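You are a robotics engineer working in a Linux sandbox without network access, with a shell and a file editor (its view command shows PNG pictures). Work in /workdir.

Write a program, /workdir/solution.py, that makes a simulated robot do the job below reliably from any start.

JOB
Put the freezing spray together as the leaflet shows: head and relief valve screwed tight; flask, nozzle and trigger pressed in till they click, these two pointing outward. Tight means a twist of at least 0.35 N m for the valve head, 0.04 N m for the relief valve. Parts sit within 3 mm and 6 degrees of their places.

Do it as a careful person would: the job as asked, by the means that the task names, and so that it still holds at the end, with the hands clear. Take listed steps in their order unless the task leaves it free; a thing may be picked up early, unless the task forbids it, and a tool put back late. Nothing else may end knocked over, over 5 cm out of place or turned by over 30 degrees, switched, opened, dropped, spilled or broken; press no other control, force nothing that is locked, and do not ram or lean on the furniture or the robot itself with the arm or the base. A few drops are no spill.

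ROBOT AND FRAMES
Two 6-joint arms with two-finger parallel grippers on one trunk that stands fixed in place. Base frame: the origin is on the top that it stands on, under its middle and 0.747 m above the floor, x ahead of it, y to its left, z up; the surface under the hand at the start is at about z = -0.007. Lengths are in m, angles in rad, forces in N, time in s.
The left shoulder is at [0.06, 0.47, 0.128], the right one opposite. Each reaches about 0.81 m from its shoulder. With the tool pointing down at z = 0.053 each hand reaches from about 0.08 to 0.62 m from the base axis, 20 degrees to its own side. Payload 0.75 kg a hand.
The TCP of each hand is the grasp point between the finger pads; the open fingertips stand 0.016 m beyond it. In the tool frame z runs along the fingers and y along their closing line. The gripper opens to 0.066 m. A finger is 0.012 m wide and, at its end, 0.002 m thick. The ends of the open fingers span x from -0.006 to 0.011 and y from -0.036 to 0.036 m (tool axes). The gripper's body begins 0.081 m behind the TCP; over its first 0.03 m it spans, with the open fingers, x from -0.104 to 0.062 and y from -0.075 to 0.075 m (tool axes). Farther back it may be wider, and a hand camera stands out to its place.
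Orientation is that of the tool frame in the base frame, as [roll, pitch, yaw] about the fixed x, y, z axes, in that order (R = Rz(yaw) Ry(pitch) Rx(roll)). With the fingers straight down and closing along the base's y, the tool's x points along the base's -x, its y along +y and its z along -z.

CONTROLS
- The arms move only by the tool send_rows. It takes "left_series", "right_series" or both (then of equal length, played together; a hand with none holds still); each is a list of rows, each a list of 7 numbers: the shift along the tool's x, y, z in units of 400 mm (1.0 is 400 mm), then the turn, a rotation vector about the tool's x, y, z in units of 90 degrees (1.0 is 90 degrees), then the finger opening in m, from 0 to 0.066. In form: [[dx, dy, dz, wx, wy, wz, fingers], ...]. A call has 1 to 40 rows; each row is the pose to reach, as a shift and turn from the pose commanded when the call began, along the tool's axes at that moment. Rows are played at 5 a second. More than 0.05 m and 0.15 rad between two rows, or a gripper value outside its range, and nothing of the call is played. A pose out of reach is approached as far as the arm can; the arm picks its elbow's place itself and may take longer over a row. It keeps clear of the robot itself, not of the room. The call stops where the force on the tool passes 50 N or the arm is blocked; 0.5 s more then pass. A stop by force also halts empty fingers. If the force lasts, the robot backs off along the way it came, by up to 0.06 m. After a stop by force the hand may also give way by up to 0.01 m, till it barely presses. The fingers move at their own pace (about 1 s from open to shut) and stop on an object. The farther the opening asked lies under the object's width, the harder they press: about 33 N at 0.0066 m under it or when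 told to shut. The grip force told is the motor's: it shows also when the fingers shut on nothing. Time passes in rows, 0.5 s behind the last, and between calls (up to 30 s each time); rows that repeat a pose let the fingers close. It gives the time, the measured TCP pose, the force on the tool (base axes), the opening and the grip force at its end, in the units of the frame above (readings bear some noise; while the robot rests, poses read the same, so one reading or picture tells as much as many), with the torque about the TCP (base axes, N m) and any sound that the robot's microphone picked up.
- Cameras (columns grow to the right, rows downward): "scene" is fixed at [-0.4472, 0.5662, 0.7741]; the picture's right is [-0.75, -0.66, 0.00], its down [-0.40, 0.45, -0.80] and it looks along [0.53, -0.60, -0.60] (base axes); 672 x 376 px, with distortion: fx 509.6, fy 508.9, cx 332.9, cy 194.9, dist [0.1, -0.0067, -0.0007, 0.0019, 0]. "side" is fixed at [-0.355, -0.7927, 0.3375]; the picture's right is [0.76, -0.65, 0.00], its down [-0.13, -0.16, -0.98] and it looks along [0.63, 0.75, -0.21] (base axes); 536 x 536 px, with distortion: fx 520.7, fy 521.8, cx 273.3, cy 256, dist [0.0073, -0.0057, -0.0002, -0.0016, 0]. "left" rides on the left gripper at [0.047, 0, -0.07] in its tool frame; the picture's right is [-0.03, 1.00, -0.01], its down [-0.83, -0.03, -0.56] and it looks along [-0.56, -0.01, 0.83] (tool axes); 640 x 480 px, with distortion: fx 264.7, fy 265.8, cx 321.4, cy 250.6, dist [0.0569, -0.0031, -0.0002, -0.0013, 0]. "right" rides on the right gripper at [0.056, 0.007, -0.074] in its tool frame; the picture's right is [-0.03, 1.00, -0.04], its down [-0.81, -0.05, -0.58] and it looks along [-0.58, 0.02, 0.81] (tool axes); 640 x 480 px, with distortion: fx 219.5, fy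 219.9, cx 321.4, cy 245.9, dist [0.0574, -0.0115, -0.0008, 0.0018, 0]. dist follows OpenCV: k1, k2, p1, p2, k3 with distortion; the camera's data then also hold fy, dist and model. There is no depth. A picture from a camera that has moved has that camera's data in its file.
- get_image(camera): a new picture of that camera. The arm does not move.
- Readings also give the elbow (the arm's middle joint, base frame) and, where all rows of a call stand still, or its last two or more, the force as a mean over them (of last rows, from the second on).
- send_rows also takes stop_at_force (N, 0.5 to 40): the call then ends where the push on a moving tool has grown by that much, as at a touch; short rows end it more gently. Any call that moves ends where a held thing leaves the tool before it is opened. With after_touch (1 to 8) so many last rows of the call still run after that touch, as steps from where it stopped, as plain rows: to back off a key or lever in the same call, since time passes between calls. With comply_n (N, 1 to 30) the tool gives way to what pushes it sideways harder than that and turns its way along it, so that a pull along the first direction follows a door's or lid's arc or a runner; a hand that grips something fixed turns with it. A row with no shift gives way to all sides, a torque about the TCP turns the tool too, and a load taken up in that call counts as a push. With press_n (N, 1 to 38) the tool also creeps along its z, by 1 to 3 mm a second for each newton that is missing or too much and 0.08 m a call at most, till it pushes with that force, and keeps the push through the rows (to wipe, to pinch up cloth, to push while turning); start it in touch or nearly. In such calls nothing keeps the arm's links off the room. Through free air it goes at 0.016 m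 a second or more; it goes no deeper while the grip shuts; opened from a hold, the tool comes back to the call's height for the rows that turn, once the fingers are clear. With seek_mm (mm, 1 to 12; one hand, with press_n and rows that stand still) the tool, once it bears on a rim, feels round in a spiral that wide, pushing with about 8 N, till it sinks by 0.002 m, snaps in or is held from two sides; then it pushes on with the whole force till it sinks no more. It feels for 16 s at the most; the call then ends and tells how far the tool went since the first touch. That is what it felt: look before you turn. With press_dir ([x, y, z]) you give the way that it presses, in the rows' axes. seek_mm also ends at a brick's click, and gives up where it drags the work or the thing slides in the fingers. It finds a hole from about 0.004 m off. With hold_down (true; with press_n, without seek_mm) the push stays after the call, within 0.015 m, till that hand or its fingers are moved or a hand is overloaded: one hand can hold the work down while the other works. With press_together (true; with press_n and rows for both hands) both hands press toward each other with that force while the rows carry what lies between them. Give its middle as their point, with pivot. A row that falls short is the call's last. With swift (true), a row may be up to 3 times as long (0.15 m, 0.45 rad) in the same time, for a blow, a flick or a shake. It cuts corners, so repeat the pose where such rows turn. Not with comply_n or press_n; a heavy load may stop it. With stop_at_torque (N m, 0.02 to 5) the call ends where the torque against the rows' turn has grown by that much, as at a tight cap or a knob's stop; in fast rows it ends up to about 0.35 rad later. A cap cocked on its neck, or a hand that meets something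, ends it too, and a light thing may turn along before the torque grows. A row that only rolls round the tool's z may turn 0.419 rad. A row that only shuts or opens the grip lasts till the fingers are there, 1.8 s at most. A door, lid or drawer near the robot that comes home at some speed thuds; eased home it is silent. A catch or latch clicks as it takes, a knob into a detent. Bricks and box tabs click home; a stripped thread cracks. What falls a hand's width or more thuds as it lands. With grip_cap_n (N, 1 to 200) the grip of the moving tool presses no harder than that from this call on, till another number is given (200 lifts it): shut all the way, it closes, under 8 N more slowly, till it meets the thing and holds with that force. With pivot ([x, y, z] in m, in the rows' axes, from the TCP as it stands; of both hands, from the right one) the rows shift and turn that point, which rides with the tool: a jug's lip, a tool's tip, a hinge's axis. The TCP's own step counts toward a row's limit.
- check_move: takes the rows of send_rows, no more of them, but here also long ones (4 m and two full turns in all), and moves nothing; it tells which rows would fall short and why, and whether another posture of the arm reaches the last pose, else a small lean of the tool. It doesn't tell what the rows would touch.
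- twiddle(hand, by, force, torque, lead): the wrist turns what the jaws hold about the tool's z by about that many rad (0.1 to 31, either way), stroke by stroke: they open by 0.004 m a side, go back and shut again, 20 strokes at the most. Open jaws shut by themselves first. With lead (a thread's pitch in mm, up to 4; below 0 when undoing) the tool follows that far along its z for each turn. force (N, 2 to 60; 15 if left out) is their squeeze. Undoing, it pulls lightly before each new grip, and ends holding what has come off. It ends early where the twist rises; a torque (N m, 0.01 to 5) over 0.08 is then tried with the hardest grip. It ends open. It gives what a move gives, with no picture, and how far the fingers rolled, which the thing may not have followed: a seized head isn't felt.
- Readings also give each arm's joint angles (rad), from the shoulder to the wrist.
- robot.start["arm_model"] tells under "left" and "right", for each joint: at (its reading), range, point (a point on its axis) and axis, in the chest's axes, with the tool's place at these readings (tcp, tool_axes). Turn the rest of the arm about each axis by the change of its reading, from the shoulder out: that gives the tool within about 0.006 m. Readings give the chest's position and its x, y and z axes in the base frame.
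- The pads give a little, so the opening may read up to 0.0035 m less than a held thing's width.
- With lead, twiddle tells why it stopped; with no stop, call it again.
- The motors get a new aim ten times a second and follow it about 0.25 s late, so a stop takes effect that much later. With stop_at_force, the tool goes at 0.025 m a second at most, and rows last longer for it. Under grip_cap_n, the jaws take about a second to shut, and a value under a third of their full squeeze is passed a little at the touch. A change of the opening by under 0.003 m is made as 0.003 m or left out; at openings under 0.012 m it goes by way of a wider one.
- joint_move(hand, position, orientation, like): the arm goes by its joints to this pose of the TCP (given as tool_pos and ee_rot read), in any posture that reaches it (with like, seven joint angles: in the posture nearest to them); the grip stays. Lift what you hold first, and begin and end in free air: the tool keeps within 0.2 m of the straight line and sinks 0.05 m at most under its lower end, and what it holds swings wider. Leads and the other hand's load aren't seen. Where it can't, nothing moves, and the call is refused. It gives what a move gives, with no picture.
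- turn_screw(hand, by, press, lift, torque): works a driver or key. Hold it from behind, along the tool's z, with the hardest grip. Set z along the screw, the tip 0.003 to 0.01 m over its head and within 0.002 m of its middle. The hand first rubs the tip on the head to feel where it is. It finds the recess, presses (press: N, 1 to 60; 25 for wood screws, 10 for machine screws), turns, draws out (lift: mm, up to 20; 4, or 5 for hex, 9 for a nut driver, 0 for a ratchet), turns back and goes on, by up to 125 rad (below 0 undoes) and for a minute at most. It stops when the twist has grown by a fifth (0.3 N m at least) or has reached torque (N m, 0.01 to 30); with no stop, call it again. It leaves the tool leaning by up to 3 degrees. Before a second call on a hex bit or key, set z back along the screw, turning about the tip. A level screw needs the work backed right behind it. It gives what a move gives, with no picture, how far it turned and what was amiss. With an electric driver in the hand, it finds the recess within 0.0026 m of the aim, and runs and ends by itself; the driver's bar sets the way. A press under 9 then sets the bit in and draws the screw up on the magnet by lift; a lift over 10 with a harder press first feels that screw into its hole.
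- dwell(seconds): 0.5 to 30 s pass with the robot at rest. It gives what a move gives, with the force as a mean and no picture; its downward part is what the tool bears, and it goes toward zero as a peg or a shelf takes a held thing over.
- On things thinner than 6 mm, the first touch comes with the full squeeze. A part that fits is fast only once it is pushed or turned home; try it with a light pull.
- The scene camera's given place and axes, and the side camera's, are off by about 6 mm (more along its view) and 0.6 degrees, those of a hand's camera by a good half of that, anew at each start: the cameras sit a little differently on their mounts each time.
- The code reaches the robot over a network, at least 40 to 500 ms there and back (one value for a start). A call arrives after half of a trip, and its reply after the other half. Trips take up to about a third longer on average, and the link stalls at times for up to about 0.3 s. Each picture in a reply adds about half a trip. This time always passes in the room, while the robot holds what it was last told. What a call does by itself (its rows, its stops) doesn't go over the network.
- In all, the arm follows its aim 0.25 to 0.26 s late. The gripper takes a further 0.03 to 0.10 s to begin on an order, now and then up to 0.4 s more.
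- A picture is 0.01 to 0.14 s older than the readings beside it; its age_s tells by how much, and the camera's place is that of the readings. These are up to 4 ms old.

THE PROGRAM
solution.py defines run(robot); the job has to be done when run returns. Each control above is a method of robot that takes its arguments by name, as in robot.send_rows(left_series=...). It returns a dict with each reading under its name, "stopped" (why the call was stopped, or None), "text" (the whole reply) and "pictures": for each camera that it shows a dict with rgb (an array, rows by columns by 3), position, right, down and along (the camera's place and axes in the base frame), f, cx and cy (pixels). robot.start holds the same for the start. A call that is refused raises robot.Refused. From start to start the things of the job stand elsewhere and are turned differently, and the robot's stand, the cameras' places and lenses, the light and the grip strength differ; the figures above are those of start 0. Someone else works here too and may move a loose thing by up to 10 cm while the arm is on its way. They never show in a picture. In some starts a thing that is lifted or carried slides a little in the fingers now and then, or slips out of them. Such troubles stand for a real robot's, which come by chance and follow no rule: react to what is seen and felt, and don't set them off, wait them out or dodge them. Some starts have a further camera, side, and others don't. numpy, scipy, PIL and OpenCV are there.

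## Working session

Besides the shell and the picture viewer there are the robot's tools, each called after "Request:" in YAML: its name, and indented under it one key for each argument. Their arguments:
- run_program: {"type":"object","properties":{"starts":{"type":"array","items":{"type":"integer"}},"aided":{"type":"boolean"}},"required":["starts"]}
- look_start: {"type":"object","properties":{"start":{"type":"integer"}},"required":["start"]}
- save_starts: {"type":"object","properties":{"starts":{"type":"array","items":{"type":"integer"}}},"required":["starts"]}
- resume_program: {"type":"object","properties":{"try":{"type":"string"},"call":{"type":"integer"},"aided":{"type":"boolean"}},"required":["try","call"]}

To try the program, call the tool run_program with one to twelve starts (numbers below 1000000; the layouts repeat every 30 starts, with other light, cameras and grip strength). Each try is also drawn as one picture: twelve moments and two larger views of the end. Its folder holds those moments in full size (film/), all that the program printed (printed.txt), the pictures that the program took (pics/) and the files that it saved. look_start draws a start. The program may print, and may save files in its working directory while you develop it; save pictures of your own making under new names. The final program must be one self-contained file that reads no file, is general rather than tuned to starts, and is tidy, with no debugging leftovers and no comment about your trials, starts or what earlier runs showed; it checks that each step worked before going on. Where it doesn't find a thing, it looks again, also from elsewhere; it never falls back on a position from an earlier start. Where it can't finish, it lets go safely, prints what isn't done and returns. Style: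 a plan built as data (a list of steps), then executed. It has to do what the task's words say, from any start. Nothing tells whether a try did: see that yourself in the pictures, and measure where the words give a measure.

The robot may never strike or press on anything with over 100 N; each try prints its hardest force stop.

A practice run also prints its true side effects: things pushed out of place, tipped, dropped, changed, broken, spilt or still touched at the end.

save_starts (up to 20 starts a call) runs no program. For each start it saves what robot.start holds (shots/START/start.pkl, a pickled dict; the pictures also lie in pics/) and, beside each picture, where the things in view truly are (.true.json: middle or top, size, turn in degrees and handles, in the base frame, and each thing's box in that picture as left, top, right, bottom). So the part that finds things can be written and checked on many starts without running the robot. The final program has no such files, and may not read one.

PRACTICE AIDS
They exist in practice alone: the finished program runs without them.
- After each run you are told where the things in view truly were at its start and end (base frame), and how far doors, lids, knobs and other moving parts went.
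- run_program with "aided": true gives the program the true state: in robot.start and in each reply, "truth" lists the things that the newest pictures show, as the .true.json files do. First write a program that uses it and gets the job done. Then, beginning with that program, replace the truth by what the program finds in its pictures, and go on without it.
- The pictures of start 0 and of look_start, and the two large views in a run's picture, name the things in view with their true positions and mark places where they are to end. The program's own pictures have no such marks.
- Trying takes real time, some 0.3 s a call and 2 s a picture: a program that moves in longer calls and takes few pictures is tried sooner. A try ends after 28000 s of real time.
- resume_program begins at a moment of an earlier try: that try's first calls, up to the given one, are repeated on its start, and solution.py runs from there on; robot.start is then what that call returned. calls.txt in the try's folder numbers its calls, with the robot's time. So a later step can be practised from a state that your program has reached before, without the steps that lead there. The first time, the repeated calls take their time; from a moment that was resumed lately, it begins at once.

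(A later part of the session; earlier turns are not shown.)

Request:
resume_program:
  try: "019_start0"
  call: 512
  aided: true

```text
start 0: the program ran to its end; ended at 708 s after 17 calls; force stops 0; side effects: w cryo grip is still touched; w cryo head is still touched; picture: runs/029_start0/film.png
truly, at the start (base frame, m): spray foot middle [0.134, -0.01, 0.006], turned -97.0 degrees; insulating sleeve middle [0.205, 0.312, 0.031], turned -121.0 degrees; seal ring middle [0.104, -0.141, 0.011]; dip tube middle [0.171, -0.178, 0.057], turned -103.0 degrees; spray flask middle [0.213, 0.189, 0.056], turned -133.0 degrees; valve head middle [0.148, 0.131, 0.018], turned -88.0 degrees; relief valve middle [0.07, -0.227, 0.017], turned -145.0 degrees; spray nozzle middle [0.074, -0.296, 0.041], turned -100.0 degrees; spray trigger middle [0.15, -0.296, 0.037], turned 80.0 degrees; drying beads tub middle [0.449, -0.695, 0.038], turned -134.0 degrees; spray parts stand middle [0.123, -0.22, 0.045], turned -100.0 degrees
truly, at the end (base frame, m): spray foot middle [0.134, -0.008, 0.006], turned -106.0 degrees; insulating sleeve middle [0.134, -0.008, 0.056], turned -124.0 degrees; seal ring middle [0.136, -0.006, 0.108]; spray flask middle [0.134, -0.008, 0.065], turned -144.0 degrees; valve head middle [0.134, -0.008, 0.134], turned 58.0 degrees; relief valve middle [0.07, -0.227, 0.017], turned -145.0 degrees; spray nozzle middle [0.074, -0.296, 0.041], turned -100.0 degrees; spray trigger middle [0.15, -0.297, 0.037], turned 80.0 degrees; spray parts stand middle [0.123, -0.221, 0.045], turned -100.0 degrees; leaflet middle [0.443, 0.026, 0.123], turned -84.0 degrees
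18 calls, 310 s, cpu 1 s
```

```bash
cd /workdir; grep -E "heard|seek|^[-0-9A-Za-z\[<]|Trace|Error" runs/029_start0/log.txt | cut -c1-300 | paste - - 
```

```text
-3 0 None -0.23	[-144.0, 59.0] rel 203.0
-16 0.4 None -0.18	[-144.0, 74.0] rel 218.0
-16 0.3 None -0.14	[-144.0, 91.0] rel 235.0
-16 0.2 None -0.11	[-144.0, 107.0] rel 251.0
-16 0.15 None -0.08	[-143.0, 123.0] rel 266.0
-16 0.1 None -0.05	[-143.0, 139.0] rel 282.0
60 0.15 None 0.19	[-143.0, 80.0] rel 223.0
40 0.2  in row 14 ( 0.0	[-144.0, 58.0] rel 202.0
```

```bash
cd /workdir
cat w/st.py w/lay.py w/t1.py
```

```text
import json,glob,pickle,numpy as np,cv2
def truth(i):
    T={}
    for f in glob.glob(f'/workdir/shots/{i}/pics/*.true.json'):
        for t in json.load(open(f))['things']: T[t['name']]=t
    return T
if __name__=='__main__':
  for i in list(range(30))+[30,47,77,1017,51,53,55,37,41]:
    T=truth(i)
    if 'spray parts stand' not in T: print(i,'nostand',T['dip tube']); continue
    s=T['spray parts stand']; a=np.radians(s['yaw']); R=np.array([[np.cos(a),np.sin(a)],[-np.sin(a),np.cos(a)]]); k=s['size'][0]/.22
    o=f"{i:3d} k={k:.3f}"
    for n in('dip tube','seal ring','relief valve','spray nozzle','spray trigger'):
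        if n not in T: continue
        t=T[n]; o+=f" |{np.round(R@(np.array(t['centre'][:2])-s['centre'][:2])*1000/k).astype(int)}"
        if n[:5]=='spray': o+=f" y{(t['yaw']-s['yaw']+180)%360-180:.0f}"
        if t.get('tilt'): o+=f" T{t['tilt']}"
    print(o)
  tiles=[]
  for i in [17,21,23,25,26,27,7,11,13,16,19,22]:
    best=None
    for c in('scene','side'):
        for t in json.load(open(f'shots/{i}/pics/000_{c}.true.json'))['things']:
            if t['name']=='relief valve' or t['name']=='spray parts stand':
                cam=json.load(open(f'shots/{i}/pics/000_{c}.json'))
                p=np.array(truth(i).get('spray parts stand',t)['centre'])-cam['position']; z=p@cam['along']
                u=int(cam['cx']+cam['f']*(p@cam['right'])/z); v=int(cam['cy']+cam['f']*(p@cam['down'])/z); r=cam['f']*.125/z
        im=cv2.imread(f'shots/{i}/pics/000_{c}.png')
        s=160/r
        tl=cv2.warpAffine(im,np.array([[s,0,160-s*u],[0,s,140-s*v]]),(320,280),flags=cv2.INTER_CUBIC)
        cv2.putText(tl,str(i),(5,25),0,.8,(0,255,255),2); tiles.append(tl)
  cv2.imwrite('w/z.png',np.vstack([np.hstack(tiles[r*6:r*6+6]) for r in range(4)]))
import json,glob,pickle,numpy as np,cv2
tiles=[]
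for i in range(30):
    T={}
    for f in glob.glob(f'shots/{i}/pics/*.true.json'):
        for t in json.load(open(f))['things']: T[t['name']]=t
    d=pickle.load(open(f'shots/{i}/start.pkl','rb'))
    P=d['pictures']
    from scipy.spatial.transform import Rotation as Ro
    s=''
    for h in('left','right'):
        R=Ro.from_euler('xyz',d[h+'_ee_rot']).as_matrix()
        s+=f" {np.round(d[h+'_tool_pos'],2)} f{P[h]['f']:.0f} {np.round(R.T@(P[h]['position']-d[h+'_tool_pos'])*1000).astype(int)} {np.round(R.T@P[h]['along'],2)}"
    print(i,'side' in P,s,[n for n in T if not any(k in n for k in('spray','tub','valve','ring','sleeve','leaflet'))], len(T))
    im=np.full((300,400,3),255,np.uint8)
    def px(p): return (int(200-p[1]*330),int(200-p[0]*330))
    cv2.circle(im,px((0,0)),15,(128,128,128),-1)
    for y in(.47,-.47): cv2.circle(im,px((.06,y)),20,(0,0,0),1)
    for h in('left','right'): cv2.drawMarker(im,px(d[h+'_tool_pos']),(255,0,255))
    col={'spray foot':(0,0,0),'insulating sleeve':(255,0,0),'seal ring':(0,128,255),'dip tube':(0,200,200),'spray flask':(160,160,160),'valve head':(0,0,120),'relief valve':(0,180,0),'spray nozzle':(0,160,200),'spray trigger':(0,0,255)}
    for n,t in T.items():
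        c=np.array(t['centre']); sz=t.get('size',[.045,.045])
        if abs(sz[0]-sz[1])<.005: cv2.circle(im,px(c),int(sz[0]*165),col.get(n,(200,200,200)),-1)
        else:
            a=np.radians(t['yaw']);u=np.array([np.cos(a),np.sin(a)]);v=np.array([-u[1],u[0]])
            cv2.polylines(im,[np.array([px(c[:2]+u*sz[0]/2*i+v*sz[1]/2*j) for i,j in((1,1),(1,-1),(-1,-1),(-1,1))])],True,col.get(n,(100,100,100)),1)
    cv2.putText(im,str(i),(5,25),0,.8,(0,0,0),2); cv2.rectangle(im,(0,0),(399,299),(0,0,0))
    tiles.append(im)
cv2.imwrite('w/lay.png',np.vstack([np.hstack(tiles[r*5:r*5+5]) for r in range(6)]))
exec(open('/workdir/w/ld.py').read())
L=pickle.load(open(f'runs/007_start{sys.argv[1]}/log.pkl','rb')); T={}
for r in L: T.update({t['name']:t for t in r.get('truth',[])})
k=T['spray parts stand']['size'][0]/.22
np.set_printoptions(precision=1); w=World(L[0]); tl=[]
for h in w.tools:
    f=w.sight_fingers(View(w.tools[h],L[0],L[0]['pictures'][h])); tl.append(tile(f,h))
for n,t in w.things.items():
    t.put(w.table,inverse(w.table.pose)@tpose(T,n,k),spread([5,5,.3],[.05,.05,5 if n in('head','stand') else 0]) if n in('foot','flask','sleeve','head','stand','ring','valve') else spread([5,5,1],[3,3,5]))
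for i,r in enumerate(L[1:]):
    if 'time' in r: last=r; continue
    (h,c),=r['pictures'].items()
    if h not in w.tools: continue
    v=View(w.tools[h],last,c); t0=time.time(); o=''
    for n in 'foot sleeve head flask stand ring valve tube nozzle trigger'.split():
        f=w.fit(w.things[n],v)
        if f.seen<.5 or norm(f.body.pose[:3,3]-f.camera[:3,3])>.42: continue
        o+=f' {n} {f.support:.2f}/{f.surprise:.1f}'; tl.append(tile(f,f'{i}{n}',200))
        if f.support>.5: w.accept(f)
    if len(sys.argv)>2: print(i,h,f'{time.time()-t0:.1f}s k={w.scale:.3f}/{k:.3f}',o)
sheet([cv2.resize(t,(200,200)) for t in tl],10)
print(f'k={w.scale:.3f}/{k:.3f}',' '.join(f"{n}{twist_between(tpose(T,n,k),t.pose)[:3]*1000}" for n,t in w.things.items()))
```

View /workdir/w/lay.png

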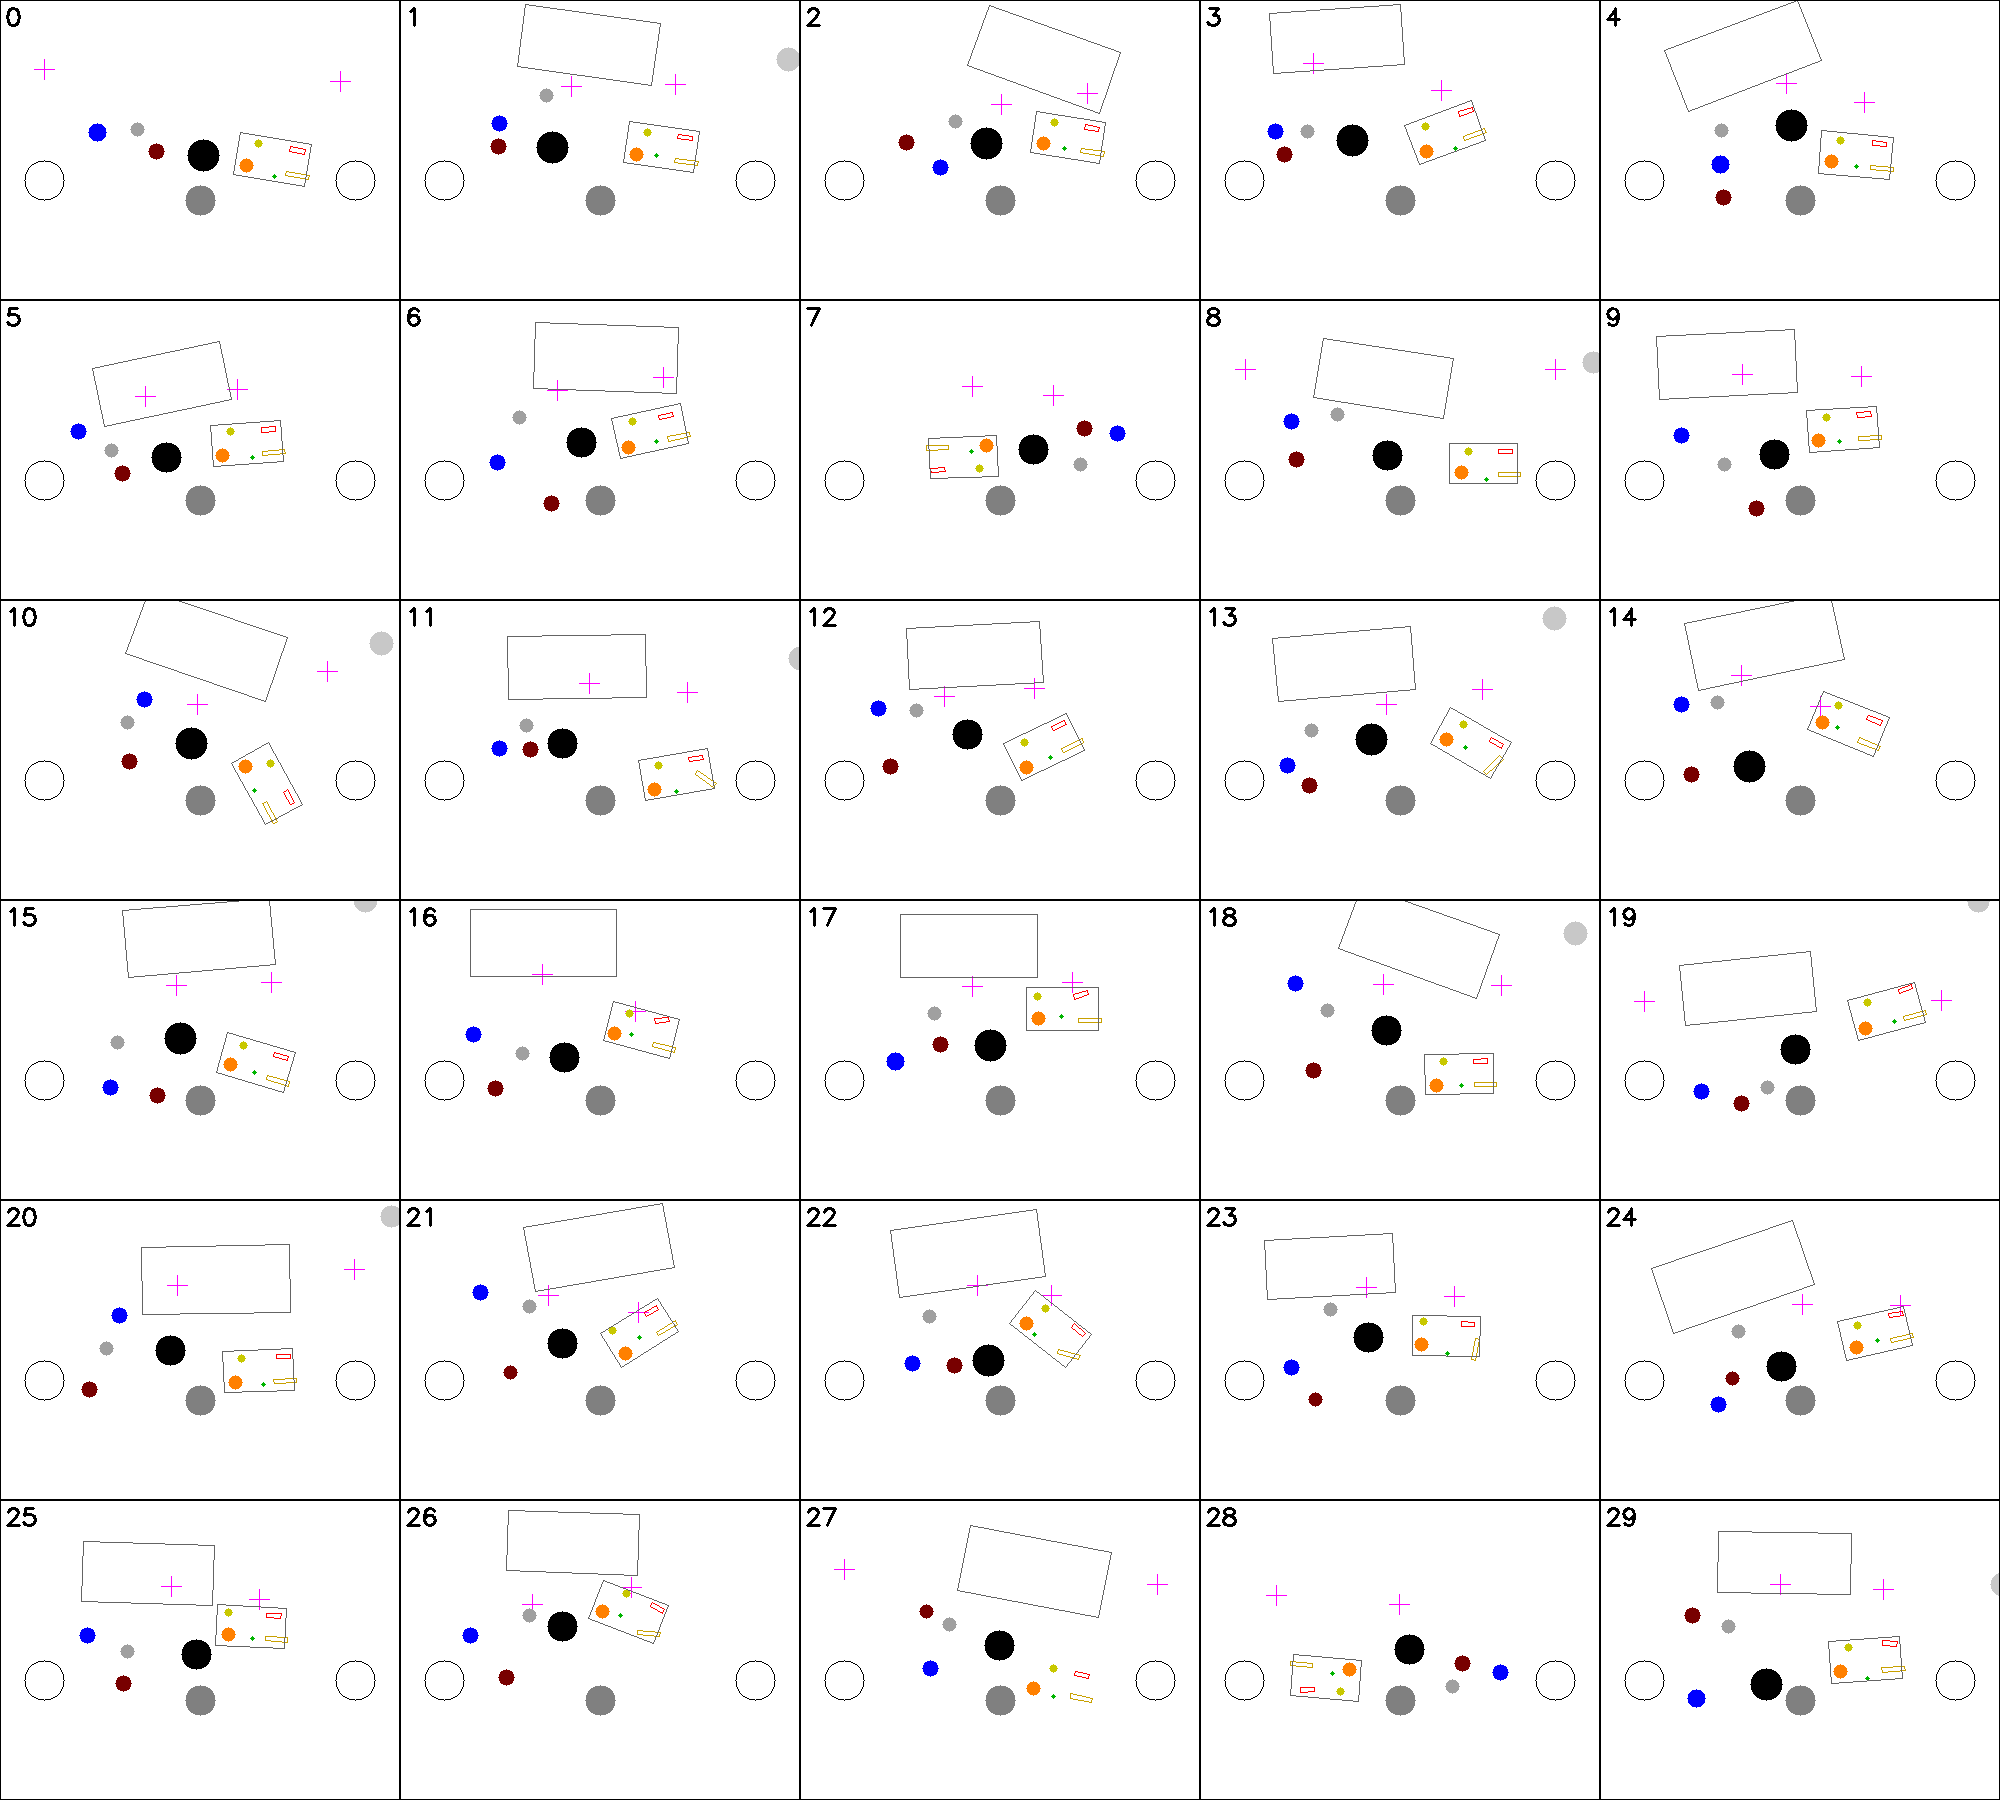

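```bash
cd /workdir && ls . lib w && wc -l lib/*.py w/*.py && cat lib/a_geometry.py lib/b_solids.py lib/c_shapes.py
```

```text
.:
__pycache__
lib
pics
runs
shots
solution.py
start0
w

lib:
a_geometry.py
b_solids.py
c_shapes.py
d_pictures.py
e_belief.py
f_fitting.py
g_world.py
h_arm.py

w:
a.png
b.png
base.py
build.sh
bundle.pkl
bundle.py
bundle_g1.pkl
dev.py
err.py
err2.py
ffit.py
fing.py
id.py
id2.py
lay.png
lay.py
ld.py
m0.png
m1.png
mont.py
mount.pkl
mount_g1.pkl
ov.py
restart.py
shapes.py
show.sh
st.py
t1.py
t2.py
t3.py
t4.py
x0.py
x1.py
z.png
z2.png
   88 lib/a_geometry.py
  157 lib/b_solids.py
   63 lib/c_shapes.py
  139 lib/d_pictures.py
  163 lib/e_belief.py
  102 lib/f_fitting.py
   77 lib/g_world.py
  116 lib/h_arm.py
   47 w/base.py
   75 w/bundle.py
   73 w/dev.py
    8 w/err.py
   21 w/err2.py
   34 w/ffit.py
   19 w/fing.py
   17 w/id.py
   19 w/id2.py
   29 w/lay.py
   24 w/ld.py
    9 w/mont.py
   21 w/ov.py
   23 w/restart.py
   25 w/shapes.py
   32 w/st.py
   22 w/t1.py
   11 w/t2.py
   20 w/t3.py
   20 w/t4.py
   70 w/x0.py
   10 w/x1.py
 1534 total
from functools import lru_cache
from itertools import product

import cv2
import numpy as np
from scipy.spatial import ConvexHull
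from scipy.spatial.transform import Rotation
from scipy.special import ndtri
from scipy.stats import qmc

MM = 0.001
DEG = np.pi / 180
X, Y, Z = np.eye(3)


# ---------------------------------------------------------------- geometry

def rot(vector):
    return cv2.Rodrigues(np.asarray(vector, float))[0]


def rotvec(matrix):
    return Rotation.from_matrix(matrix).as_rotvec()


def frame(position=(0, 0, 0), rotation=None):
    pose = np.eye(4)
    pose[:3, 3] = position
    if rotation is not None:
        pose[:3, :3] = rotation
    return pose


def inverse(pose):
    return frame(-pose[:3, :3].T @ pose[:3, 3], pose[:3, :3].T)


def apply(pose, points):
    return np.asarray(points, float) @ pose[:3, :3].T + pose[:3, 3]


def nudged(pose, twist):
    """The pose shifted, and turned about its own origin, in the axes it is given in."""
    return frame(pose[:3, 3] + twist[:3], rot(twist[3:]) @ pose[:3, :3])


def shifted(pose, shift):
    return frame(pose[:3, 3] + shift, pose[:3, :3])


def twist_between(start, goal):
    return np.r_[goal[:3, 3] - start[:3, 3], rotvec(goal[:3, :3] @ start[:3, :3].T)]


def carried(slopes, lever):
    """Twists (as columns) about one point, restated about the point at this lever from it."""
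    return np.vstack([slopes[:3] + np.cross(slopes[3:].T, lever).T, slopes[3:]])


def spread(shift, turn):
    """Standard deviations of a twist, from millimetres and degrees."""
    return np.r_[np.ones(3) * shift * MM, np.ones(3) * turn * DEG]


def norm(vectors):
    return np.sqrt(np.sum(np.square(vectors), axis=-1))


def unit(vectors):
    return vectors / np.maximum(norm(vectors), 1e-12)[..., None]


def dot(a, b):
    return np.sum(a * b, axis=-1)


def wrap(angle):
    return (angle + np.pi) % (2 * np.pi) - np.pi


def bearing(vector):
    return np.arctan2(vector[1], vector[0])


def turn_onto(a, b):
    """The smallest rotation vector that takes direction a to direction b."""
    axis = np.cross(a, b)
    return unit(axis) * np.arctan2(norm(axis), a @ b)


# ---------------------------------------------------------------- solids (mm)

class Lathe:
    """A solid of revolution. The profile (r, z) runs with the material on its left."""

    def __init__(self, colour, profile, at=(0, 0, 0), axis=Z, creases=(), hollow=False):
        self.colour = colour
        self.pose = frame(at, rot(turn_onto(Z, axis)))
        self.back = inverse(self.pose)
        corners = np.array(profile, float)
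        self.a = corners if hollow else corners[:-1]
        self.b = np.roll(corners, -1, 0) if hollow else corners[1:]
        self.normal = unit(self.b - self.a)[:, ::-1] * [1, -1]
        rims, flanks = [], []
        for i, (a, b) in enumerate(zip(self.a, self.b)):
            if hollow or i > 0:
                count = 8 * int(np.clip(a[0] / 2.1 + 1, 2, 9))
                before, after = self.normal[i - 1], self.normal[i]
                convex = before[0] * after[1] > before[1] * after[0]
                rims += [(i, 2 * np.pi * j / count, 2 * np.pi * a[0] / count, convex, i in creases)
                         for j in range(count)]
            if self.normal[i, 0] > 0.05:
                count = int(np.clip(norm(b - a) / 1.7, 1, 24))
                flanks += [(i, (j + 0.5) / count, side, count)
                           for j in range(count) for side in (-1, 1)]
        i, angle, length, self.convex, self.crease = map(np.array, zip(*rims))
        self.rim = self.spun(self.a[i], angle)
        self.rim_step = np.c_[-np.sin(angle), np.cos(angle), 0 * angle] * length[:, None]
        self.rim_faces = self.spun(self.normal[i - 1], angle), self.spun(self.normal[i], angle)
        self.flanks = list(map(np.array, zip(*flanks)))
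        self.points = apply(self.pose, self.rim)

    @staticmethod
    def spun(rz, angle):
        return np.c_[rz[:, 0] * np.cos(angle), rz[:, 0] * np.sin(angle), rz[:, 1]]

    def edges(self, eye):
        """Edge samples seen from eye: point, step along the edge, outward direction, kind."""
        eye = apply(self.back, eye)
        out, kind = edge_kinds(eye - self.rim, *self.rim_faces, self.convex, self.crease)
        i, share, side, count = self.flanks
        a, b, n = self.a[i], self.b[i], self.normal[i]
        cosine = (a[:, 0] + n[:, 1] / n[:, 0] * (a[:, 1] - eye[2])) / max(norm(eye[:2]), 1e-6)
        angle = bearing(eye) + side * np.arccos(np.clip(cosine, -1, 1))
        points = np.vstack([self.rim, self.spun(a + (b - a) * share[:, None], angle)])
        steps = np.vstack([self.rim_step, self.spun((b - a) / count[:, None], angle)])
        out = np.vstack([out, self.spun(n, angle)])
        turn = self.pose[:3, :3].T
        return (apply(self.pose, points), steps @ turn, out @ turn,
                np.r_[kind, np.where(abs(cosine) < 1, OUTLINE, HIDDEN)])

    def blocks(self, points, ends):
        """Which of the segments from the points to the ends pass through the surface."""
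        p = apply(self.back, points)
        d = apply(self.back, ends) - p
        dr, dz = (self.b - self.a).T
        flat = abs(dz) < 1e-6
        slope = dr / np.where(flat, 1, dz)
        pp, pd, dd = (dot(u[:, :2], v[:, :2])[:, None] for u, v in ((p, p), (p, d), (d, d)))
        height, rise = p[:, 2:] - self.a[:, 1], d[:, 2:] + 1e-9
        r0, r1 = self.a[:, 0] + slope * height, slope * rise
        qa, qb, qc = dd - r1 * r1 + 1e-9, pd - r0 * r1, pp - r0 * r0
        disc = qb * qb - qa * qc
        t = -height / rise
        r2 = pp + 2 * t * pd + t * t * dd
        hit = flat & (t > 0) & (t < 1) & ((r2 - self.a[:, 0] ** 2) * (r2 - self.b[:, 0] ** 2) < 0)
        for sign in (-1, 1):
            t = (sign * np.sqrt(abs(disc)) - qb) / qa
            z = height + t * rise
            hit |= ~flat & (disc > 0) & (t > 0) & (t < 1) & (z * (z - dz) < 0)
        return hit.any(1)


class Block:
    """The convex hull of some points."""

    def __init__(self, colour, corners):
        self.colour = colour
        corners = np.array(corners, float)
        hull = ConvexHull(corners)
        self.planes = hull.equations
        sides = {}
        for face, neighbours in enumerate(hull.neighbors):
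            for other in neighbours:
                if self.planes[face, :3] @ self.planes[other, :3] < 0.995:
                    shared = sorted(set(hull.simplices[face]) & set(hull.simplices[other]))
                    sides[tuple(shared)] = self.planes[face, :3], self.planes[other, :3]
        samples = []
        for (i, j), faces in sorted(sides.items()):
            way = corners[j] - corners[i]
            count = int(np.clip(norm(way) / 1.7, 2, 30))
            samples += [(corners[i] + way * (k + 0.5) / count, way / count, *faces)
                        for k in range(count)]
        self.points, self.steps, *self.faces = map(np.array, zip(*samples))

    def edges(self, eye):
        return self.points, self.steps, *edge_kinds(eye - self.points, *self.faces, True, False)

    def blocks(self, points, ends):
        gap = points @ self.planes[:, :3].T + self.planes[:, 3]
        rate = (ends - points) @ self.planes[:, :3].T + 1e-9
        t = -gap / rate
        return (np.where(rate < 0, t, 0).max(1, initial=0)
                < np.where(rate > 0, t, 1).min(1, initial=1))


HIDDEN, CREASE, OUTLINE = range(3)


def edge_kinds(sight, face_a, face_b, convex, crease):
    front_a, front_b = dot(sight, face_a) > 0, dot(sight, face_b) > 0
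    kind = np.where((front_a != front_b) & convex, OUTLINE,
                    np.where(front_a & front_b & crease, CREASE, HIDDEN))
    return unit(face_a + face_b), kind


def box(colour, xs, ys, zs):
    return Block(colour, [(x, y, z) for x in xs for y in ys for z in zs])


def prism(colour, outline, width):
    return Block(colour, [(x, y, z) for x, z in outline for y in (-width / 2, width / 2)])


def rod(colour, radius, bottom, top, at=(0, 0, 0), axis=Z):
    return Lathe(colour, [(0, bottom), (radius, bottom), (radius, top), (0, top)], at, axis)


class Shape:
    """A rigid thing made of solids."""

    def __init__(self, *solids):
        self.solids = solids
        self.colours = np.array([solid.colour for solid in solids])
        self.points = np.vstack([solid.points for solid in solids])
        self.middle = (self.points.min(0) + self.points.max(0)) / 2
        self.radius = norm(self.points - self.middle).max() + 3

    def edges(self, eye):
        """The solids' edge samples, and for each sample the number of its solid."""
        found = [solid.edges(eye) for solid in self.solids]
        owner = np.concatenate([np.full(len(f[0]), i) for i, f in enumerate(found)])
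        return *(np.concatenate(column) for column in zip(*found)), owner

    def blocks(self, points, ends):
        ends = np.broadcast_to(ends, points.shape)
        way = ends - points
        t = np.clip(dot(self.middle - points, way) / dot(way, way), 0, 1)
        near = norm(points + t[:, None] * way - self.middle) < self.radius
        hit = np.zeros(len(points), bool)
        for solid in self.solids:
            todo = np.flatnonzero(near & ~hit)
            if len(todo):
                hit[todo] = solid.blocks(points[todo], ends[todo])
        return hit


# ---------------------------------------------------------------- the things (mm)
# Each has its origin at the foot of its axis. Solids called "rough" only hide and hinder.

PEG_OFFSET = 16.9


def peg(colour, x):
    return Lathe(colour, [(0, 36.5), (6.35, 36.5), (6.35, 39.2), (3.35, 39.2), (3.35, 47.3),
                          (1.9, 48.75), (0, 48.75)], (x, 0, 0))


SHAPES = {
    "foot": Shape(
        Lathe("black", [(0, 0), (49.45, 0), (49.45, 4.6), (30.6, 8), (30.6, 25.9), (24.2, 25.9),
                        (24.2, 8), (0, 8)], creases=(4, 5))),
    "flask": Shape(
        Lathe("steel", [(0, 0), (22.4, 0), (23.9, 2.3), (23.9, 103.5), (22.8, 104.9),
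                        (16.85, 104.9), (16.85, 125.2), (14.2, 127), (11.8, 127), (11.8, 20),
                        (0, 20)], creases=(8,))),
    "sleeve": Shape(
        Lathe("blue", [(24.6, 0), (27.65, 0), (27.65, 75), (24.6, 75)], hollow=True)),
    "ring": Shape(
        Lathe("orange", [(17.45, 0), (23.3, 0), (23.3, 4.5), (17.45, 4.5)], hollow=True)),
    "tube": Shape(
        Lathe("brass", [(0, 0), (3, 0), (3, 92.7), (15.1, 92.7), (15.1, 95.2), (6.4, 95.2),
                        (6.4, 105), (0, 105)], creases=(6,))),
    "head": Shape(
        Lathe("black", [(0, 0), (25.5, 0), (25.8, 36.5), (0, 36.5)], creases=(2,)),
        peg("brass", PEG_OFFSET), peg("red", -PEG_OFFSET),
        Lathe("steel", [(0, 36.5), (2.9, 36.5), (2.9, 43.1), (1.9, 44.1), (0, 44.1)])),
    "valve": Shape(
        Lathe("rough", [(0, 0), (6.45, 0), (6.45, 12.8), (8.8, 12.8), (8.8, 26.9), (0, 26.9)]),
        rod("green", 7.4, 27.2, 30.8)),
    "nozzle": Shape(
        rod("brass", 6.8, 0, 20.8), rod("brass", 2.7, 19.8, 30.4),
        Lathe("brass", [(0, 2), (2.7, 2), (2.7, 48.1), (4.7, 48.1), (4.7, 56.8), (1.5, 64.3),
                        (0, 64.3)], (0, 0, 32.4), X)),
    "trigger": Shape(
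        rod("red", 6.9, 0, 22),
        prism("red", [(2, 13.7), (20.2, 13.7), (20.9, 21.2), (2, 21.2)], 11.3),
        prism("red", [(17.2, 13.7), (20.9, 21.2), (25.9, 15.5), (38.5, -50), (33.7, -50)], 11.3)),
    "stand": Shape(
        box("white", (-110, 110), (-65, 65), (0, 8)),
        rod("white", 15.9, 7, 104.3, (-50.3, 40, 0)),
        rod("white", 6, 7, 30, (55.3, -35.1, 0)), rod("white", 6, 7, 58, (55.3, 40, 0)),
        box("white", (92.7, 98.2), (-43.2, -27), (7, 59.8)),
        *(box("white", (x - 3.8, x + 3.8), (-56.8, -7.6), (7, 15.9)) for x in (-86.8, -62.6))),
}

FINGER_SECTIONS = [((-1.3, 8.6), (-0.1, 1.55), 16.8), ((-16.2, 16.6), (4.05, 20), -24),
                   ((-26, 28), (6.5, 25), -49), ((-26, 29), (7, 30), -85)]


@lru_cache(maxsize=None)
def gripper_shape(opening):
    """The hand in its tool frame, at an opening in mm."""
    fingers = [Block(colour, [(x, side * (y + opening / 2), z)
                              for xs, ys, z in FINGER_SECTIONS[i:i + 2] for x in xs for y in ys])
               for side in (-1, 1) for i, colour in enumerate(("black", "rough", "rough"))]
    return Shape(*fingers, box("rough", (-40, 40), (-75, 75), (-160, -81)),
                 box("rough", (-125, -40), (-25, 25), (-160, -85)))
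```

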